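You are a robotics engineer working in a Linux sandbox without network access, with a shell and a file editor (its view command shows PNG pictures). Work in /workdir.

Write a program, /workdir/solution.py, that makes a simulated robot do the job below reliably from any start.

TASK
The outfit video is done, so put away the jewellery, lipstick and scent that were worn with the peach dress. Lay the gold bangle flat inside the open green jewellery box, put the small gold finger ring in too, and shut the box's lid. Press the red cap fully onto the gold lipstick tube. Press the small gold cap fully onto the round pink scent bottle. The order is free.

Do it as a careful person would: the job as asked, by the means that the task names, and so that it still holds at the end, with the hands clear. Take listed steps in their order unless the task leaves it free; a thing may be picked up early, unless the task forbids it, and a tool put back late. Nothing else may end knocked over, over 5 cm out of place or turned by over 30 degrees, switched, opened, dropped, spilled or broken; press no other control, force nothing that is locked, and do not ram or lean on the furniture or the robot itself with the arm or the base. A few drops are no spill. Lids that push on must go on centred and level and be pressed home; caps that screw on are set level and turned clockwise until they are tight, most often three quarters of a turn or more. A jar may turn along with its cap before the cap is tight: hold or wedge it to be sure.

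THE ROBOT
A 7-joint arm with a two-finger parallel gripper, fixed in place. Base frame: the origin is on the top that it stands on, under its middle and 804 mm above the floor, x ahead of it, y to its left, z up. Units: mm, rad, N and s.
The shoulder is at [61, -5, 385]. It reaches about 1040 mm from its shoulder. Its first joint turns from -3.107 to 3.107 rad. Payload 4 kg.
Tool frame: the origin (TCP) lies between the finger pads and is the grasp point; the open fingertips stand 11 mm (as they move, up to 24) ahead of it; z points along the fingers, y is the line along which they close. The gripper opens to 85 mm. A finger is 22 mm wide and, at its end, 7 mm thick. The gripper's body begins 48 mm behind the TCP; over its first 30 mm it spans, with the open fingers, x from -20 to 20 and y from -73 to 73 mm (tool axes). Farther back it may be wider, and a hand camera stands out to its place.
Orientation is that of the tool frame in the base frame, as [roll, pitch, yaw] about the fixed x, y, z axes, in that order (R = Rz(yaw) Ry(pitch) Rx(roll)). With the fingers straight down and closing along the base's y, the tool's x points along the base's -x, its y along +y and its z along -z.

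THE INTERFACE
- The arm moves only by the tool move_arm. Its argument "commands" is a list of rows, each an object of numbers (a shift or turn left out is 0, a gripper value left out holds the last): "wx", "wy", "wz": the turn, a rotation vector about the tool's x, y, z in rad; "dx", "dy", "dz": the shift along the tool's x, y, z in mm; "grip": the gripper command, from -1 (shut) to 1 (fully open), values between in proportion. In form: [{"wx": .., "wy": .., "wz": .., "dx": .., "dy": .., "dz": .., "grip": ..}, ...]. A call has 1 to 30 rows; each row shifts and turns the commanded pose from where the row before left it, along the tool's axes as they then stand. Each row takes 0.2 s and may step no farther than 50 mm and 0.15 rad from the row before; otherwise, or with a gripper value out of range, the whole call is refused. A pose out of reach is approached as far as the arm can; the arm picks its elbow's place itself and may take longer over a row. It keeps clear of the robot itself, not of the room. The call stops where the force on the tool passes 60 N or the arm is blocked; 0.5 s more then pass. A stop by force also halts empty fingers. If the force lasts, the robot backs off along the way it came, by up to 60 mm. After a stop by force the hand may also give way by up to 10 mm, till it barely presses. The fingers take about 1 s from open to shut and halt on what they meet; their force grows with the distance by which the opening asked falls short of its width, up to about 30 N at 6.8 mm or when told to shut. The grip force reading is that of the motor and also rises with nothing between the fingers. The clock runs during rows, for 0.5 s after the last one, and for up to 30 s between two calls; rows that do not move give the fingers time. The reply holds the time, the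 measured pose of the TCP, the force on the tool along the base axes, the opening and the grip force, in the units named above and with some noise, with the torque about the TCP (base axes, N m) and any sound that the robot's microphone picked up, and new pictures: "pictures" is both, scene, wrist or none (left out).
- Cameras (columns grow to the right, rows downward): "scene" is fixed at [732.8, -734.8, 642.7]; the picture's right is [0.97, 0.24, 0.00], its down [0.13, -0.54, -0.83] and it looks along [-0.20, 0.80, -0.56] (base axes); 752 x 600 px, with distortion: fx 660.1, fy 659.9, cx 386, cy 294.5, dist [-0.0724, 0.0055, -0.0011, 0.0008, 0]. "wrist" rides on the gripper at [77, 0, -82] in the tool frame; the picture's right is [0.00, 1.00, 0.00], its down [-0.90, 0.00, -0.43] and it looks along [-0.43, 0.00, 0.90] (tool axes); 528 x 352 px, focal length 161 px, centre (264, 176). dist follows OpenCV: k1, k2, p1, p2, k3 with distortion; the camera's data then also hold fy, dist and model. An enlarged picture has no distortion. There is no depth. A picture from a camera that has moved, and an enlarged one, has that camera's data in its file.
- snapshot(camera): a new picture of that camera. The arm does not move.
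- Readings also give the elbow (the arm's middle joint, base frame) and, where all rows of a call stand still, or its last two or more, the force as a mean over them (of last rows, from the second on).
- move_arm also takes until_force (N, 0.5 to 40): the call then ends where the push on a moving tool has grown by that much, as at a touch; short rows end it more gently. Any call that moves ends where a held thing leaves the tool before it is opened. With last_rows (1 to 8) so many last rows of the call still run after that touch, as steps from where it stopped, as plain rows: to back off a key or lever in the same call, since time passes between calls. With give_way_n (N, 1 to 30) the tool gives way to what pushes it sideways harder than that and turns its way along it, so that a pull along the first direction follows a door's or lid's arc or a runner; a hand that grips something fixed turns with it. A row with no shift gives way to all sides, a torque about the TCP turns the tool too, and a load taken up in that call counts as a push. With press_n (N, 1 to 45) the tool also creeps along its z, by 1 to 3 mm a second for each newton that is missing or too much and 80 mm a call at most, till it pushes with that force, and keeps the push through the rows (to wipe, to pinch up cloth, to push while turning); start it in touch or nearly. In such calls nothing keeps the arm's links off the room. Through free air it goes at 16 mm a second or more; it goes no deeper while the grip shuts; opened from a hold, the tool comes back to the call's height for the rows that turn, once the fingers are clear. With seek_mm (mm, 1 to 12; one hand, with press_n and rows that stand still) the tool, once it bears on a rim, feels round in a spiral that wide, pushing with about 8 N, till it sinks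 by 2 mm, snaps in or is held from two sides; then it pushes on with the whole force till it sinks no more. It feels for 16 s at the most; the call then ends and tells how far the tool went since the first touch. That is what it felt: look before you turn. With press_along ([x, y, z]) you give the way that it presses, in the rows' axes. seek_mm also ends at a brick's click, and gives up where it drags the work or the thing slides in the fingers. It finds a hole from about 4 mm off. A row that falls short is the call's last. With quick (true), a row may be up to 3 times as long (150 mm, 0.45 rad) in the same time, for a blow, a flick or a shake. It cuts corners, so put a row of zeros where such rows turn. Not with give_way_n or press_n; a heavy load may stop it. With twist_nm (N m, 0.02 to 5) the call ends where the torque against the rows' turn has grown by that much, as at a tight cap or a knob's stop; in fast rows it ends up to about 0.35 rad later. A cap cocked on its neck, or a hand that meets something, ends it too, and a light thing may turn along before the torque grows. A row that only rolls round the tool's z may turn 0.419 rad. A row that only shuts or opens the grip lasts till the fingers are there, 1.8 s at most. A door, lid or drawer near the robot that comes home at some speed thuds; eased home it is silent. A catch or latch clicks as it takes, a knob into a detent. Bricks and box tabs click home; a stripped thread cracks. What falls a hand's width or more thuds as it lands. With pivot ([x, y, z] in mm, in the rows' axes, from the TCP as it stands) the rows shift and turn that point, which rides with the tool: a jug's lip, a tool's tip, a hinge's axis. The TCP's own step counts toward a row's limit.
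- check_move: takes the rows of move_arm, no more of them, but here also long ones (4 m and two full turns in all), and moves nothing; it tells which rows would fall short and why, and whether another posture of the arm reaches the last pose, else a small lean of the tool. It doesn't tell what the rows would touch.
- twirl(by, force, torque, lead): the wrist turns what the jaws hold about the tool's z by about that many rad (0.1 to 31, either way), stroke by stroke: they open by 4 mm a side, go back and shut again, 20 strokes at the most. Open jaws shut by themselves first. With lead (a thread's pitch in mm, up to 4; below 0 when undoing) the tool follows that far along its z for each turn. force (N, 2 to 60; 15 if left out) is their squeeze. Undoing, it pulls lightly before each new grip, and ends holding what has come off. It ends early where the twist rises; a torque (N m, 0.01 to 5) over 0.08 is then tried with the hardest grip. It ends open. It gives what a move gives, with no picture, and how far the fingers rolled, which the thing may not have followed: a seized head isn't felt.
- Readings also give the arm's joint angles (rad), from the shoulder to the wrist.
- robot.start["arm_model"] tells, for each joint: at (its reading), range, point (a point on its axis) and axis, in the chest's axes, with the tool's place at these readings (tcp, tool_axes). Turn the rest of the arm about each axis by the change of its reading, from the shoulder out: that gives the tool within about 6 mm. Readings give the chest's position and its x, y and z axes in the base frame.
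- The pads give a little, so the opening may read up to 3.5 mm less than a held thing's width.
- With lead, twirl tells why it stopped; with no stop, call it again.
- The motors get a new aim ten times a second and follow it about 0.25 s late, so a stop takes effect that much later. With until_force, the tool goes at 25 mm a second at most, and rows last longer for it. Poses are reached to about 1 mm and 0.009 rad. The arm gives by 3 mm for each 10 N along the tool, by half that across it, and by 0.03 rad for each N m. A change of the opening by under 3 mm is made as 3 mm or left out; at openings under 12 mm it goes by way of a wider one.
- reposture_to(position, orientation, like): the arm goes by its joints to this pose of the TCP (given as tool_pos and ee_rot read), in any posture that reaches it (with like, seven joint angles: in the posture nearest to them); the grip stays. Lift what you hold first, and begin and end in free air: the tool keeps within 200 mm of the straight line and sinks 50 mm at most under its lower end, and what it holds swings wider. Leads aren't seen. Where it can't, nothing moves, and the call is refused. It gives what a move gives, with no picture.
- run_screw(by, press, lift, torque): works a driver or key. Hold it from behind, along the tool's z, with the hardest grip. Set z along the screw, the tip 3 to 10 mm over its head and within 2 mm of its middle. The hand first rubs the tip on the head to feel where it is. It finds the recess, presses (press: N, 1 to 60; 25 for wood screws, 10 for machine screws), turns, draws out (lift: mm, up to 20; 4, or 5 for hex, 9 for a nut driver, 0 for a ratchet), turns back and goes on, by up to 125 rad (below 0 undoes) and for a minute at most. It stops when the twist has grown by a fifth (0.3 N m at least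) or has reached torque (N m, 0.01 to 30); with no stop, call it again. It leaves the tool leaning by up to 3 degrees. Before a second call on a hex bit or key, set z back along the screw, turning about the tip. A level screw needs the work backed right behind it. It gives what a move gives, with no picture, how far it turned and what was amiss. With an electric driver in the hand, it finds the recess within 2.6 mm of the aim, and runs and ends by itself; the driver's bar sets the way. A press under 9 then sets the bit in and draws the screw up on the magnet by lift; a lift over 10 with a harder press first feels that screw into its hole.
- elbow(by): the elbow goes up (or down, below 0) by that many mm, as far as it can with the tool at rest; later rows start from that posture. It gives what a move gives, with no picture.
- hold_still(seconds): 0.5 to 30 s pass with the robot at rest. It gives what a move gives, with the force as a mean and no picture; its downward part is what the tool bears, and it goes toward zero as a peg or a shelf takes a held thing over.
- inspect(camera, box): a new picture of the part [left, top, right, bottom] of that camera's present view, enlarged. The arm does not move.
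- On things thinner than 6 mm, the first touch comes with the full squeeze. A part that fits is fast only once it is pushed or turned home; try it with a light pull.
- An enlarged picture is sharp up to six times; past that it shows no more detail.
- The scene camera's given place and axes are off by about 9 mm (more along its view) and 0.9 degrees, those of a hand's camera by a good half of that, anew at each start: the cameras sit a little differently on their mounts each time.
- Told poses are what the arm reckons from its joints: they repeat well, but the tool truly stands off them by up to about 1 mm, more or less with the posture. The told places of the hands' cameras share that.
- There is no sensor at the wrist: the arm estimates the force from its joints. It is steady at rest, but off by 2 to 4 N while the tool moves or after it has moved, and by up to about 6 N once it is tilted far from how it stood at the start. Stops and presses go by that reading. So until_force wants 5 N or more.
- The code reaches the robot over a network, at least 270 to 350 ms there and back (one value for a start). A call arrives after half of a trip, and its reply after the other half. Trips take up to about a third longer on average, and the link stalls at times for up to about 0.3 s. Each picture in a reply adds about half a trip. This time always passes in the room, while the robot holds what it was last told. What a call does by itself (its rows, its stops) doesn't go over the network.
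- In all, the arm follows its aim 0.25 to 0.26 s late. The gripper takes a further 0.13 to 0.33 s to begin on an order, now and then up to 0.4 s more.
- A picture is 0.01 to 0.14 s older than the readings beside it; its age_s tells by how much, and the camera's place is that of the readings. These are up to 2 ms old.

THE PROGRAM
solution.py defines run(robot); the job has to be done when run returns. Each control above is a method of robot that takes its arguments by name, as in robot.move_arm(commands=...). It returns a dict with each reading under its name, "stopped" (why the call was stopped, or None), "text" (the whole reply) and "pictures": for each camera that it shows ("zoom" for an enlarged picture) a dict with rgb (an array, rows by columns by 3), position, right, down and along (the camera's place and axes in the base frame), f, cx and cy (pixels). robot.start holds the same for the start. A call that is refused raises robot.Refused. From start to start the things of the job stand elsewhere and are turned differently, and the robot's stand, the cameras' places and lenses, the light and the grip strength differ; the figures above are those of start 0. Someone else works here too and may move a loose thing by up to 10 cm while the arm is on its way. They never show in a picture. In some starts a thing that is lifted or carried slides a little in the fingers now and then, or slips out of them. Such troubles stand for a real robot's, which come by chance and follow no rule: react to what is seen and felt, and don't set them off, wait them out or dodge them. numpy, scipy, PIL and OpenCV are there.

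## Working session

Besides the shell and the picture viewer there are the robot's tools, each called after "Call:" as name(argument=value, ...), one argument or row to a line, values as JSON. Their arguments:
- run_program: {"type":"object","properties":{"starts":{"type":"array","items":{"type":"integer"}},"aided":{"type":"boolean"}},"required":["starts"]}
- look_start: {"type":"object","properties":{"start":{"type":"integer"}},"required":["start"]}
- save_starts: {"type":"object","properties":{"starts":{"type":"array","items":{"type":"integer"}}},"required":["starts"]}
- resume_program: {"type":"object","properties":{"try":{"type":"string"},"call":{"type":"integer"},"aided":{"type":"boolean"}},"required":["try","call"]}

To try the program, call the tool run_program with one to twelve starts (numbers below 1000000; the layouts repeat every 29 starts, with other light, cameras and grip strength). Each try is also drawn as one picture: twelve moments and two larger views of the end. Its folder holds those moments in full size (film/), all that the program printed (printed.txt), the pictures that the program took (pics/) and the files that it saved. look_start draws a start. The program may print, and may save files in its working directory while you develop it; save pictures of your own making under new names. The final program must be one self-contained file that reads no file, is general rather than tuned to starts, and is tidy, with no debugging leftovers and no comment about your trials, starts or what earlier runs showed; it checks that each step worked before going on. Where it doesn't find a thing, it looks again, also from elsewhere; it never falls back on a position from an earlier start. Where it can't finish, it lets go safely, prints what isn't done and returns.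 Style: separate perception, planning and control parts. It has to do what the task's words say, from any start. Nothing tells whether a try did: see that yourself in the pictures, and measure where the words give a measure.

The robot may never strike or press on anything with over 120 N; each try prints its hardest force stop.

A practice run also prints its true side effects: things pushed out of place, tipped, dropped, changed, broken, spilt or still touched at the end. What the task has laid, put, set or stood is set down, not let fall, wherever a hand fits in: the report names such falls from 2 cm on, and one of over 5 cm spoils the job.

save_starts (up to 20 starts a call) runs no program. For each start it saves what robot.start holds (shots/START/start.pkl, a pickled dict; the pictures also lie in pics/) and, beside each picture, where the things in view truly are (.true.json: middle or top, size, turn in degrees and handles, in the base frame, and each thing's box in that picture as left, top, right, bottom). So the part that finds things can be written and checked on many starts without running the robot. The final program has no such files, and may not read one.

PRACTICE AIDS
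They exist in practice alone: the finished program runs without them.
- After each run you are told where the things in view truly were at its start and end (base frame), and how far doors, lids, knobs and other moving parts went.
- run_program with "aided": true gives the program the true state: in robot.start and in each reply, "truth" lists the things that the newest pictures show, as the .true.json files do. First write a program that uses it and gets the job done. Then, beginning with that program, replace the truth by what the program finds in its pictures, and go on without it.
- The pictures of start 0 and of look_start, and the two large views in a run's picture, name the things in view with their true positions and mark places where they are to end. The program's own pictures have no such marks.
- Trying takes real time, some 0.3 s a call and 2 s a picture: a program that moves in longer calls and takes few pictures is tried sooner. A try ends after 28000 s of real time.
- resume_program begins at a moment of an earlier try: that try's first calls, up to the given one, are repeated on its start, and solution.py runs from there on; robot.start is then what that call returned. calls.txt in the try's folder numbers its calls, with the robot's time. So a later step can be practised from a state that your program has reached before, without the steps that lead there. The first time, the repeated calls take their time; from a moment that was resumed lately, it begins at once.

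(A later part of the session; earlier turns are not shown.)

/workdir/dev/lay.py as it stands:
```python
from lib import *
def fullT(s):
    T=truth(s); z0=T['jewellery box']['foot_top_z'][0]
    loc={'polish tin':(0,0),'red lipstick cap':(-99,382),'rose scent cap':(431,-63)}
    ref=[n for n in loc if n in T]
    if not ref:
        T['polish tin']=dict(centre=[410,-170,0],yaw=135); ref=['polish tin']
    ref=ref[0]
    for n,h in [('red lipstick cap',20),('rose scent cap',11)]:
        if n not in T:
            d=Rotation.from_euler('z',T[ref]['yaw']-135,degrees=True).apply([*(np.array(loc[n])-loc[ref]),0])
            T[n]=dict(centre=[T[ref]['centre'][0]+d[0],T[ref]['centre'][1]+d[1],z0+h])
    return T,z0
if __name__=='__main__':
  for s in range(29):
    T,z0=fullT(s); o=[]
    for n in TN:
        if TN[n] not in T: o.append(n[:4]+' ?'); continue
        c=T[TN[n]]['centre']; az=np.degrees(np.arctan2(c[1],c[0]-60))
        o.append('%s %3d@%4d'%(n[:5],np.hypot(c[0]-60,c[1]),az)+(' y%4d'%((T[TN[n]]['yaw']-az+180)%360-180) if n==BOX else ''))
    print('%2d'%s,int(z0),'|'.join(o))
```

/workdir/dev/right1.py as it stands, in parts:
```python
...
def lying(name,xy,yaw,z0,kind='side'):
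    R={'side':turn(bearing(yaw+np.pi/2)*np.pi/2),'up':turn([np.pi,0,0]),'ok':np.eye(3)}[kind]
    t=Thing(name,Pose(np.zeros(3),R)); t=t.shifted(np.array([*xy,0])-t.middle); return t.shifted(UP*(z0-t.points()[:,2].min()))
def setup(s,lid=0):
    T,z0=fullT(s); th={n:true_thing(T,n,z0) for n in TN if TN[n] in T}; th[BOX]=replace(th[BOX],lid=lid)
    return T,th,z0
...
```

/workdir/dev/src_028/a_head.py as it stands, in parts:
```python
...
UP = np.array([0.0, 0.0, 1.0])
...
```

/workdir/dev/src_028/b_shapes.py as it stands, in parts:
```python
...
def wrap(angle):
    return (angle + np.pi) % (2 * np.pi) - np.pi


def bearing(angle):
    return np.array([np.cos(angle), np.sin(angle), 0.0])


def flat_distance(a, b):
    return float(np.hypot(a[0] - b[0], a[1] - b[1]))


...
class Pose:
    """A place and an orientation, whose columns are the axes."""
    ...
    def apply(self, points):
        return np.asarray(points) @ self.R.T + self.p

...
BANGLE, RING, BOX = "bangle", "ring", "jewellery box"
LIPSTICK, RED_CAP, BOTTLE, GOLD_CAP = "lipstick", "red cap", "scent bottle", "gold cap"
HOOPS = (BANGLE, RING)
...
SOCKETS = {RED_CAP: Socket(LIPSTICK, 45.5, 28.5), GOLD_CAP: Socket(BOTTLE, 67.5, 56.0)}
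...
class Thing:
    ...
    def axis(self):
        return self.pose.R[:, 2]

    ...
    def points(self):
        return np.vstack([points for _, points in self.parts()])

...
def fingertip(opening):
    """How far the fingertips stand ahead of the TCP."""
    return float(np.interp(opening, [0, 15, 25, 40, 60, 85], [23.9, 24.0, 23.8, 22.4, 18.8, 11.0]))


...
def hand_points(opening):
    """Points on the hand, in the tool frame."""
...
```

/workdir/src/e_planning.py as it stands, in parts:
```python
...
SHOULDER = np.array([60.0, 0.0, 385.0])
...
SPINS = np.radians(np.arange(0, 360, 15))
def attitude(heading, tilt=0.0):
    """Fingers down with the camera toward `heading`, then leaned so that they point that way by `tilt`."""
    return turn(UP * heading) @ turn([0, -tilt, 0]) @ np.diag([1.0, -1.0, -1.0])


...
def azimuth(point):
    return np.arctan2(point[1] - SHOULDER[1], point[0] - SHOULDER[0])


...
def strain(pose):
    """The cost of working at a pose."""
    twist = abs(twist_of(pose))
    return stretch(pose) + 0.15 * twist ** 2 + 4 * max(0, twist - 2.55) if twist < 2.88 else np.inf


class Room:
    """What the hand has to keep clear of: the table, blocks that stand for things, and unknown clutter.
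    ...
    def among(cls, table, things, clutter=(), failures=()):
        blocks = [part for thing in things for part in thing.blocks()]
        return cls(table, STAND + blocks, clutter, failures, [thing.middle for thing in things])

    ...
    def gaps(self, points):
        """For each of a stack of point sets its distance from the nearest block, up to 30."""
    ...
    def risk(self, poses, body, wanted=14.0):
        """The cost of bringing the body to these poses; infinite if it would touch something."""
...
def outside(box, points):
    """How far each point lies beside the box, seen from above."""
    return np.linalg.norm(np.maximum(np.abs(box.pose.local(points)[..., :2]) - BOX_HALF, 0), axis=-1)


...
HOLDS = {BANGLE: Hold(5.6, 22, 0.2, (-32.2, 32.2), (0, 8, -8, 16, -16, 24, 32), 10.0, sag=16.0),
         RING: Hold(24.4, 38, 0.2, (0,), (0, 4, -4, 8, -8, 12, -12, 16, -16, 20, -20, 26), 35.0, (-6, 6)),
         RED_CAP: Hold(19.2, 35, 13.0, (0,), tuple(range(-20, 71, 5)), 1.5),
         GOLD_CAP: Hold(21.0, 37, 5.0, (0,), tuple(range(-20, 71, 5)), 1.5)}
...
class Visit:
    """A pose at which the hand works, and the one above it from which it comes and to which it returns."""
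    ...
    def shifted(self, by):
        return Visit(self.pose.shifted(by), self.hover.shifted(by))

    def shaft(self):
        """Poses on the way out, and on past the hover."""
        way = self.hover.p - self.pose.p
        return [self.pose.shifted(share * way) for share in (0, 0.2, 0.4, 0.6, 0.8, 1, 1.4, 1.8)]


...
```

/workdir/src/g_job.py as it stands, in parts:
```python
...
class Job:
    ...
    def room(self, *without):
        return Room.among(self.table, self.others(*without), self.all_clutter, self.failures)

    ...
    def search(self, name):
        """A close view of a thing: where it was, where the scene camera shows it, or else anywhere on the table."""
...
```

View /tmp/m.png

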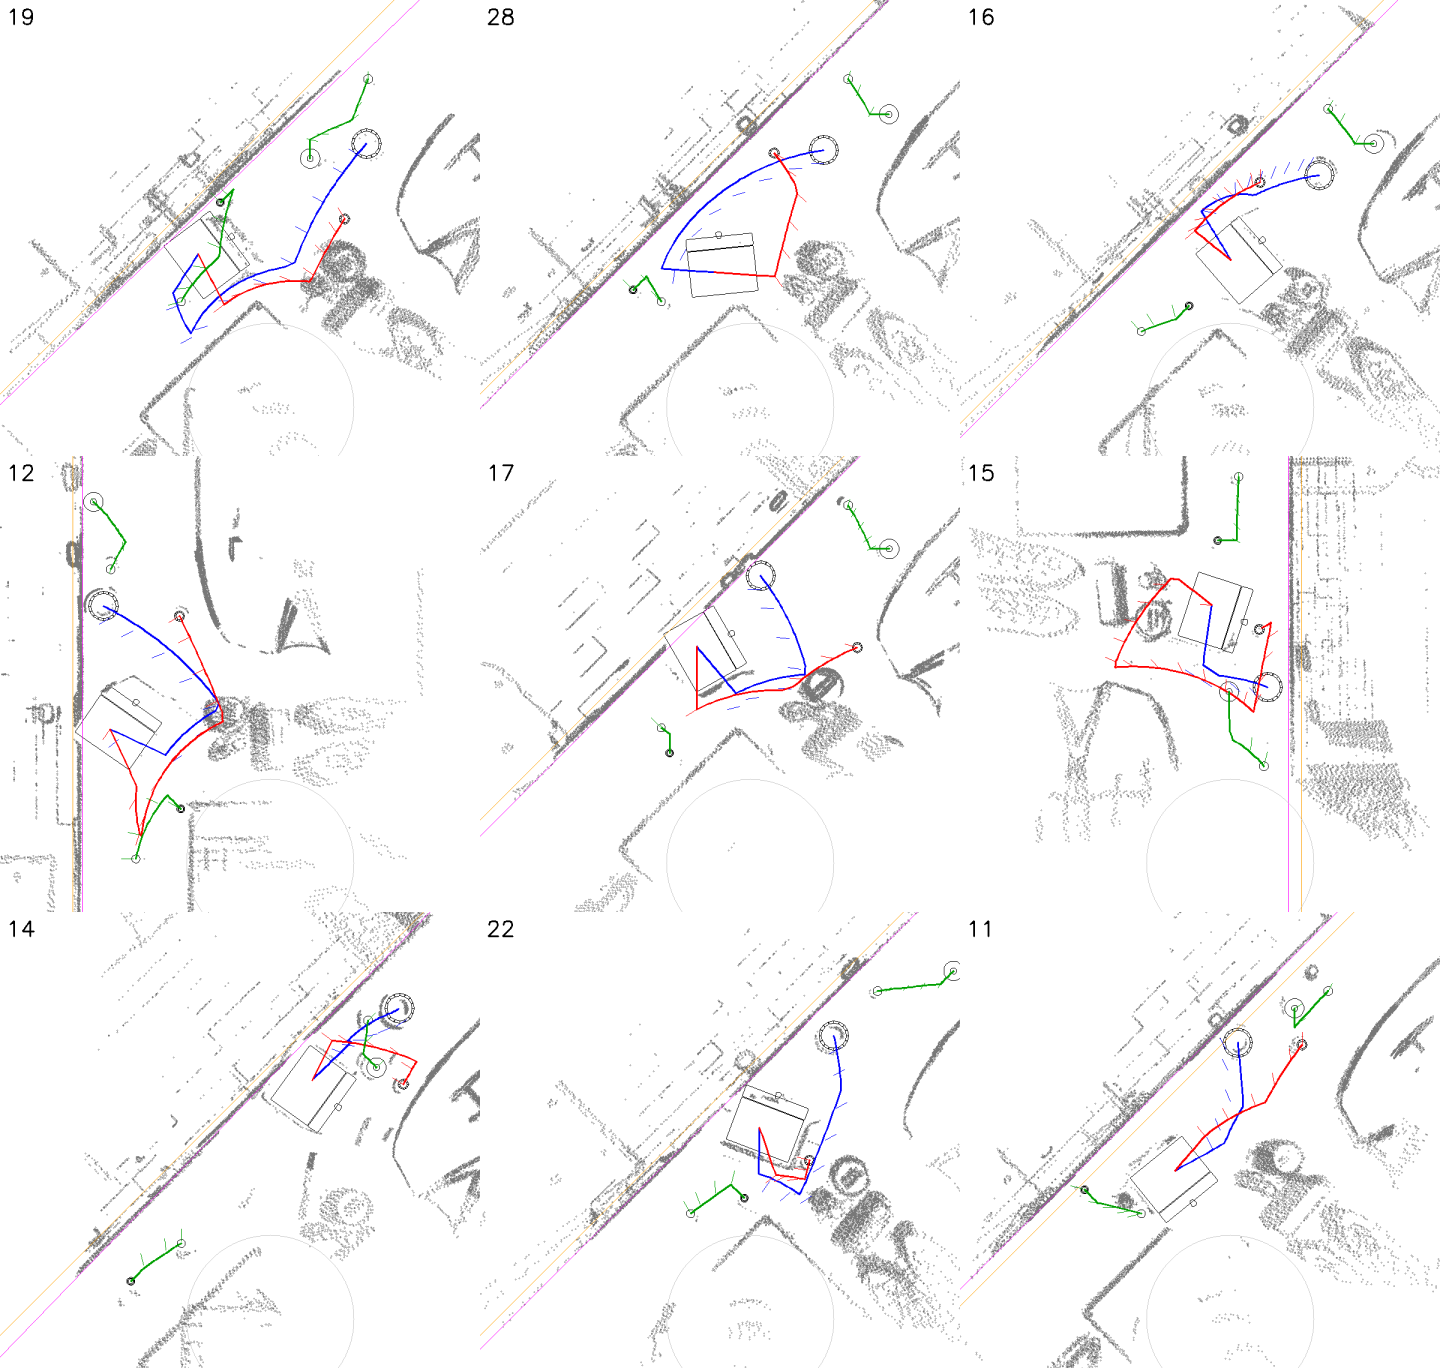

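```bash
cd /workdir/dev; cat > right2.py <<'EOF'
from right1 import *
def picks(cap,room):
    hold=HOLDS[cap.name]; body,fingers=hand_points(hold.opening),hand_points(round(hold.width))
    quarters=np.array((0,1,2,3) if abs(cap.height-hold.width)<2 else (0,2))
    headings=SPINS if abs(cap.axis[2])>0.7 else np.arctan2(cap.axis[1],cap.axis[0])+np.pi/2*quarters
    o=[]
    for tilt in np.radians((-33,0,20,40,57)):
        r=[]
        for h in headings:
            R=attitude(h,tilt); pose=Pose(cap.middle-R[:,2]*(fingertip(hold.width)-5),R)
            pose=pose.shifted(UP*max(0,room.table+1.5-pose.apply(fingers)[:,2].min())); v=Visit(pose,pose.shifted(UP*35))
            e=max(strain(pose),strain(v.hover))
            r.append('s' if e==np.inf else 'r' if room.risk(v.shaft(),body)==np.inf else 'O')
        o.append(''.join(r))
    return o
rng=np.random.default_rng(1); n=0; bad=0
for s in range(29):
    T,th,z0=setup(s)
    yaw=np.radians([T[k]['yaw'] for k in ('polish tin','red lipstick cap','rose scent cap') if 'yaw' in T.get(k,{})][0]); rc=th[RED_CAP].pose.p[:2]; w_=bearing(yaw-np.pi/2)[:2]
    for name in (RED_CAP,)*5+(GOLD_CAP,)*5:
        base=SOCKETS[name].base
        if base not in th: continue
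        r=Room.among(z0,[t for n_,t in th.items() if n_ not in (name,*HOOPS)])
        while True:
            xy=th[name].pose.p[:2]+rng.random()*(th[base].pose.p-th[name].pose.p)[:2]+rng.normal(0,70,2)
            kind='side' if name==RED_CAP else rng.choice(['side','up'])
            cap=lying(name,xy,rng.random()*6.28,z0,kind)
            if (xy-rc)@w_<125 and r.gaps(cap.points())>0.5 and outside(th[BOX],cap.middle)>5: break
        o=picks(cap,r); n+=1
        if 'O' not in ''.join(o):
            bad+=1; print(s,name,kind,'d%d az%.0f relyaw %.0f gap %.0f'%(flat_distance(xy,SHOULDER),np.degrees(azimuth(xy)),np.degrees(wrap(2*(np.arctan2(cap.axis[1],cap.axis[0])-azimuth(xy)))/2),r.gaps(cap.points())),o if kind=='side' else [set(x) for x in o])
print(bad,n)
EOF
OMP_NUM_THREADS=1 python right2.py
```

```text
0 red cap side d377 az43 relyaw -29 gap 18 ['sr', 'rr', 'rr', 'rs', 'rs']
0 gold cap up d796 az-14 relyaw -76 gap 14 [{'r', 's'}, {'s'}, {'s', 'r'}, {'s', 'r'}, {'s', 'r'}]
1 red cap side d368 az50 relyaw -88 gap 3 ['rr', 'rr', 'rr', 'rr', 'rr']
1 red cap side d219 az61 relyaw -4 gap 17 ['sr', 'ss', 'ss', 'ss', 'ss']
2 red cap side d309 az77 relyaw 16 gap 10 ['sr', 'rr', 'ss', 'ss', 'ss']
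2 red cap side d322 az92 relyaw 78 gap 30 ['rr', 'rr', 'rr', 'rr', 'rr']
2 gold cap side d810 az29 relyaw -27 gap 15 ['rsss', 'ssss', 'ssrs', 'ssrs', 'ssrs']
2 gold cap side d768 az35 relyaw 68 gap 4 ['srrs', 'ssss', 'sssr', 'rssr', 'sssr']
3 red cap side d351 az40 relyaw 65 gap 18 ['rr', 'rr', 'rr', 'rr', 'rr']
4 red cap side d326 az50 relyaw 71 gap 3 ['rr', 'rr', 'rr', 'rr', 'rr']
4 gold cap up d920 az-24 relyaw -66 gap 30 [{'s'}, {'s'}, {'s'}, {'r', 's'}, {'s', 'r'}]
5 red cap side d455 az34 relyaw 65 gap 11 ['rr', 'rr', 'rr', 'rr', 'rr']
5 gold cap side d762 az-16 relyaw -45 gap 2 ['ssrr', 'ssss', 'rrss', 'rrss', 'rrss']
6 gold cap side d954 az-25 relyaw -43 gap 30 ['ssss', 'ssss', 'ssss', 'ssss', 'ssss']
7 gold cap side d940 az26 relyaw -53 gap 30 ['ssss', 'ssss', 'ssss', 'ssss', 'ssss']
8 red cap side d1041 az1 relyaw 76 gap 30 ['ss', 'ss', 'ss', 'ss', 'ss']
8 red cap side d924 az12 relyaw 68 gap 30 ['ss', 'ss', 'ss', 'ss', 'ss']
8 red cap side d935 az3 relyaw -82 gap 21 ['ss', 'ss', 'ss', 'ss', 'ss']
9 gold cap side d986 az-23 relyaw 20 gap 30 ['ssss', 'ssss', 'ssss', 'ssss', 'ssss']
9 gold cap up d945 az-25 relyaw -65 gap 30 [{'s'}, {'s'}, {'s'}, {'s'}, {'r', 's'}]
10 red cap side d257 az33 relyaw -7 gap 11 ['rs', 'ss', 'ss', 'ss', 'ss']
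10 gold cap side d1003 az-16 relyaw -35 gap 30 ['ssss', 'ssss', 'ssss', 'ssss', 'ssss']
10 gold cap up d937 az-17 relyaw -73 gap 30 [{'s'}, {'s'}, {'s'}, {'s'}, {'s', 'r'}]
10 gold cap side d967 az-22 relyaw -80 gap 30 ['ssss', 'ssss', 'ssss', 'ssss', 'sssr']
11 gold cap side d917 az-19 relyaw -54 gap 30 ['ssss', 'ssss', 'ssss', 'ssss', 'ssss']
12 red cap side d179 az50 relyaw 54 gap 30 ['rs', 'ss', 'sr', 'sr', 'rr']
12 red cap side d219 az60 relyaw 69 gap 16 ['rs', 'ss', 'sr', 'sr', 'rr']
12 gold cap side d935 az24 relyaw 68 gap 3 ['ssss', 'ssss', 'ssss', 'ssss', 'srss']
15 red cap side d843 az1 relyaw 86 gap 30 ['ss', 'ss', 'ss', 'ss', 'ss']
15 red cap side d881 az4 relyaw -57 gap 30 ['ss', 'ss', 'ss', 'ss', 'ss']
15 red cap side d831 az-2 relyaw -82 gap 30 ['ss', 'ss', 'ss', 'ss', 'ss']
15 red cap side d981 az-1 relyaw -21 gap 30 ['ss', 'ss', 'ss', 'ss', 'ss']
15 red cap side d1006 az4 relyaw -65 gap 30 ['ss', 'ss', 'ss', 'ss', 'ss']
17 red cap side d350 az37 relyaw 67 gap 5 ['rr', 'rr', 'rr', 'rr', 'rr']
17 gold cap side d943 az-26 relyaw -63 gap 30 ['ssss', 'ssss', 'ssss', 'ssss', 'ssss']
17 gold cap side d854 az-25 relyaw 47 gap 3 ['ssss', 'ssss', 'ssss', 'sssr', 'rssr']
18 red cap side d198 az27 relyaw -7 gap 30 ['sr', 'ss', 'ss', 'ss', 'ss']
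20 red cap side d221 az57 relyaw 78 gap 27 ['rr', 'ss', 'sr', 'rr', 'rr']
20 red cap side d178 az49 relyaw -74 gap 25 ['sr', 'ss', 'ss', 'rs', 'rr']
20 red cap side d250 az69 relyaw 52 gap 3 ['rs', 'ss', 'sr', 'sr', 'rr']
21 red cap side d185 az30 relyaw -12 gap 30 ['rs', 'ss', 'ss', 'ss', 'ss']
21 red cap side d298 az39 relyaw -13 gap 16 ['sr', 'sr', 'ss', 'ss', 'ss']
21 red cap side d249 az13 relyaw -17 gap 9 ['rs', 'ss', 'ss', 'ss', 'ss']
22 gold cap up d992 az-31 relyaw -59 gap 1 [{'s'}, {'s'}, {'s'}, {'s'}, {'s'}]
22 gold cap up d1069 az-28 relyaw -62 gap 30 [{'s'}, {'s'}, {'s'}, {'s'}, {'s'}]
24 gold cap up d868 az-19 relyaw -71 gap 15 [{'r', 's'}, {'s'}, {'s'}, {'s', 'r'}, {'s', 'r'}]
24 gold cap side d932 az-22 relyaw -76 gap 30 ['ssss', 'ssss', 'ssss', 'ssss', 'sssr']
24 gold cap side d935 az-19 relyaw -72 gap 30 ['ssss', 'ssss', 'ssss', 'ssss', 'sssr']
26 gold cap side d924 az-16 relyaw 25 gap 17 ['ssss', 'ssss', 'ssss', 'ssss', 'ssrs']
27 gold cap up d904 az-21 relyaw -69 gap 19 [{'s'}, {'s'}, {'s'}, {'s', 'r'}, {'s', 'r'}]
27 gold cap side d943 az-18 relyaw 24 gap 30 ['ssss', 'ssss', 'ssss', 'ssss', 'ssrs']
28 red cap side d240 az36 relyaw -6 gap 30 ['sr', 'ss', 'ss', 'ss', 'ss']
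28 red cap side d233 az29 relyaw 12 gap 30 ['sr', 'ss', 'ss', 'ss', 'ss']
28 red cap side d321 az30 relyaw -16 gap 7 ['sr', 'rr', 'ss', 'ss', 'ss']
54 290
```

```bash
cd /workdir; python3 - <<'EOF'
import re,glob
import numpy as np
for name in ('red cap','gold cap'):
    print(name)
    n=0; T=[]
    for d in sorted(glob.glob('runs/02[0-9]_start*')+glob.glob('runs/030_start*')):
        try: L=open(d+'/log.txt').read().split('\n')
        except: continue
        first=None; ctx=None; tilt=None; trouble=any('left the tool' in l for l in L)
        for i,l in enumerate(L):
            if l.startswith('> '): ctx=l.split()[1]
            m=re.search(r'g=-1.00 +\[.*?\] \[(.*?)\]',l)
            if m: tilt=round(-np.degrees(eval(m.group(1))[1]))
            m=re.search(r'#(\d+) REL %s \[(.*?)\] believed \[(.*?)\] tilt (\S+) ?(SLID)?'%name,l)
            if m:
                rel=np.array(m.group(2).split(),float)
                if not m.group(5): first=rel; n+=1; T.append((tilt,trouble))
                elif first is not None and ctx not in('set_down','withdraw','press') and np.linalg.norm(rel-first)>2.6:
                    print('  ',d[5:],'#'+m.group(1),ctx,(rel-first).round(1),'tilt',m.group(4),'hand',tilt,'trouble',trouble)
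    T=np.array(T); print(n,'takes; by tilt',[(a,int(((T[:,0]>=a)&(T[:,0]<a+15)).sum()),int(((T[:,0]>=a)&(T[:,0]<a+15)&(T[:,1]>0)).sum())) for a in range(-45,70,15)])
EOF
```

```text
red cap
   023_start44 #192 sees_in_place [-164.4   -8.   -30. ] tilt 90 hand 45 trouble True
   024_start101 #207 sees_in_place [-0.4  0.7 -3.2] tilt 2 hand -20 trouble False
   028_start124 #270 sees_in_place [-137.4   -4.4  -17.1] tilt 94 hand 45 trouble True
   028_start124 #589 sees_in_place [-143.7   -4.8  -14.2] tilt 35 hand 40 trouble True
   028_start124 #616 sees_in_place [ 0.5  0.9 -2.6] tilt 91 hand 0 trouble True
   030_start160 #328 sees_in_place [-147.2   -5.5  -15. ] tilt 96 hand 45 trouble True
95 takes; by tilt [(-45, 3, 3), (-30, 19, 6), (-15, 58, 16), (0, 1, 1), (15, 2, 2), (30, 3, 3), (45, 9, 5), (60, 0, 0)]
gold cap
   021_start23 #238 sees_in_place [ 0.1  3.1 -1.4] tilt 0 hand 35 trouble False
   025_start112 #309 measure [-0.9  0.5 -2.5] tilt 1 hand 30 trouble True
   029_start138 #265 sees_in_place [ 0.   0.4 -3.2] tilt 1 hand 50 trouble False
   030_start157 #402 put_back [ 53.8  46.3 119.8] tilt 179 hand 50 trouble True
85 takes; by tilt [(-45, 0, 0), (-30, 8, 4), (-15, 0, 0), (0, 0, 0), (15, 21, 7), (30, 47, 12), (45, 9, 3), (60, 0, 0)]
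```

```bash
cd /workdir/dev; cat exp_head.py; echo ------; cat exp_hold.py; echo -----; cat exp_drop.py | head -40; cd ..; python3 - <<'EOF'
import re,glob
import numpy as np
for d in sorted(glob.glob('runs/02[5-9]_start*')+glob.glob('runs/030_start*')):
    L=open(d+'/log.txt').read().split('\n'); o=[]; w=None; name=None
    for l in L:
        m=re.search(r'g=-1.00 .* w (\S+)',l)
        if m: w=m.group(1)
        m=re.search(r'REL (.*?) \[',l)
        if m and 'SLID' not in l:
            name=m.group(1)
            if name=='ring': o.append(w)
        if 'left the tool' in l and name=='ring': o[-1]+='X'
    print(d[-3:],' '.join(o),end=' | ')
EOF
```

```text
def _resumed(robot):
    np.set_printoptions(precision=2,suppress=True)
    r=robot.snapshot(camera='wrist'); s=robot.snapshot(camera='scene'); st=dict(robot.start); st.update(r); st['pictures']={'wrist':r['pictures']['wrist'],'scene':s['pictures']['scene']}
    class R:
        start=st; Refused=robot.Refused
        def __getattr__(s,k): return getattr(robot,k)
    return R()
------

def run(robot):
    np.set_printoptions(precision=2,suppress=True)
    r=robot.snapshot(camera='wrist'); st=dict(robot.start); st.update(r); st['pictures']={'wrist':r['pictures']['wrist']}
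    class R:
        start=st
        def __getattr__(s,k): return getattr(robot,k)
    rb=R(); arm=Arm(rb); cam=Cameras(rb)
    t=Thing(RING,Pose(np.array([0,0,24.5]),np.diag([1.,-1,-1])))
    def look(tag):
        nonlocal t
        v=cam.close_up(arm.pose,arm.pose.apply(t.middle),22)
        f=fit([v.placed(cam.seat)],t,(2,2,2,0.01,0.05,0.01),4); t=f.thing
        print(tag,arm.reading['time'],'w',arm.opening,'F',arm.reading['grasp_force'],'sup %.2f'%f.support,t.middle,'px',v.placed(cam.seat).project(t.middle)-v.centre,arm.reading['stopped'])
    look('table'); arm.follow([arm.pose.shifted(UP*15)]); look('up')
    for i in range(5):
        arm.reading=robot.hold_still(seconds=10); look('still')
        if arm.opening<5: return
    p=arm.pose
    for i in range(5):
        arm.follow([p.shifted(UP*60),p.shifted(np.array([0,-60,60])),p.shifted(UP*60),p]); look('moved')
        if arm.opening<5: return
-----
import pickle
def run(robot):
    rb=_resumed(robot); job=Job(rb); arm=job.arm
    name='rose scent cap' if arm.pose.p[0]>500 else 'red lipstick cap'
    p=arm.pose; d=bearing(azimuth(p.p)+(-1.57 if name[1]=='e' else 3.0))
    arm.go([Pose(p.p+UP*40,turn(p.R[:,1]*(0.25 if name[1]=='e' else 0.1))@p.R)]); p=arm.pose; arm.go([p])
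    rows=[dict(zip(('dx','dy','dz'),map(float,p.R.T@d*25))) for i in range(3)]; rows[0]['grip']=0.0
    arm.reading=rb.move_arm(commands=rows); arm.reading=rb.hold_still(seconds=3)
    r=rb.snapshot(camera='wrist'); r2=rb.snapshot(camera='scene')
    t=[t for t in r['truth']+r2['truth'] if t['name']==name]; print(t); c=np.array(t[0]['centre'])
    arm.grip(35); data=[]
    for spin in (0,1.3,2.6,-1.3,-2.6):
      for tilt in (-0.35,0.3,0.7) if spin==0 else (-0.35,):
        R=attitude(azimuth(c)+spin,tilt); ray=R@turn([0,-0.2,0])@UP; pose=Pose(c-230*ray-R@job.cameras.seat.p,R)
        try: job.travel(pose)
        except Setback as e: print(spin,e); continue
        v=job.cameras.close_up(arm.pose,c,35); cv2.imwrite('v%d.jpg'%len(data),v.rgb[:,:,::-1]); data.append((v.rgb,v.pose.p,v.pose.R,v.f,v.centre))
    pickle.dump((t,data),open('drop.pkl','wb'))
103 22.4X | 110 22.4XXX 22.4XXX 24.8 | 112 22.4XXX 24.4 | 113 24.9 | 114 22.4XXX 22.0 | 115 21.9 | 116 24.8 | 117 24.8 | 118 24.8 | 119 21.9 | 120 22.3 | 121 25.0 | 103  | 107  | 108  | 103  | 108  | 122 22.4 | 123 22.4 | 124 22.1XXX 22.1XXX 22.4 | 125 24.9 | 126 22.0 | 127 24.7XXX 24.7 | 128 22.4 | 129 22.0X | 130 22.1 | 131 22.4 | 132 24.4 | 133 24.8 | 134 24.8 | 135 22.3 | 136 23.9 | 137 24.7 | 138 22.4 | 139 24.8 | 140 22.0XXX 24.0 | 141 22.1 | 142 22.3XXX | 143 22.4 | 144 24.0XXX | 145 24.8 | 139 22.0 | 144 23.5XXX | 146 24.8 | 147 24.8XXX 24.8 | 156 24.4XXXXX 24.8XXXX 24.4XXX 22.4XXX 22.4XXX 24.8 | 157  | 159 24.8XXX 22.4 | 160 22.3XXX | 161 24.9 | 162 24.9 | 164 24.7 | 173 23.9XXX 22.0XXX 22.4 | 
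```

```bash
cd /workdir; wc -l src/*.py; ls dev; cat dev/build.sh; cat dev/brief.sh
```

```text
   24 src/a_head.py
  231 src/b_shapes.py
  283 src/c_vision.py
  248 src/d_cameras.py
  592 src/e_planning.py
  122 src/f_control.py
  572 src/g_job.py
 2072 total
base.py
brief.sh
build.sh
cal1.py
cal2.py
clut1.py
clutter.pkl
conf1.py
crops.py
data.py
dbg15.py
debug.py
det1.py
dims.py
dims2.py
draw1.py
draw2.py
drops.py
edit.py
elb1.py
elb2.py
exp_drop.py
exp_head.py
exp_hold.py
exp_tilt.py
geo.py
hooktest.py
inhand2.py
int1.py
lay.py
lib.py
m0.jpg
m1.jpg
m2.jpg
m3.jpg
m4.jpg
map1.py
mont.py
mont2.py
mounts.pkl
plan1.py
plan2.py
right1.py
right2.py
rims.py
route1.py
rr.sh
shelf.py
src_016
src_019
src_020
src_023
src_024
src_025
src_025b
src_028
summ.py
sup.py
sups.py
t.jpg
t2.jpg
tile.py
tilt1.py
v1.py
v2.py
watch1.py
#!/bin/bash
cd /workdir; cat src/[a-z]_*.py > solution.py; [ "$1" = final ] || cat dev/debug.py >> solution.py; python -m pyflakes solution.py 2>/dev/null; python -c "import ast;ast.parse(open('solution.py').read())"; wc -l solution.py
#!/bin/bash
# brief.sh RUN [from-pattern] : condensed log
awk -v p="${2:-^>}" '$0~p{f=1} f' /workdir/runs/$1/log.txt | grep -v -E "detect|> search|> sees_in|> locate|^< (bring|stow|cap|take|put_on) " | grep -E "^>|^<|rows [0-9]+ +F|g=|REL|TRUTH|stopped|fit |plan|interpret|mount|snap|thud|pop" | sed -e 's/q \[[^]]*\]//; s/; the commanded.*//; s/ cpu [0-9]*//; s/rot \[0. 0. 0.\]//; s/  */ /g' | cut -c1-165
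```

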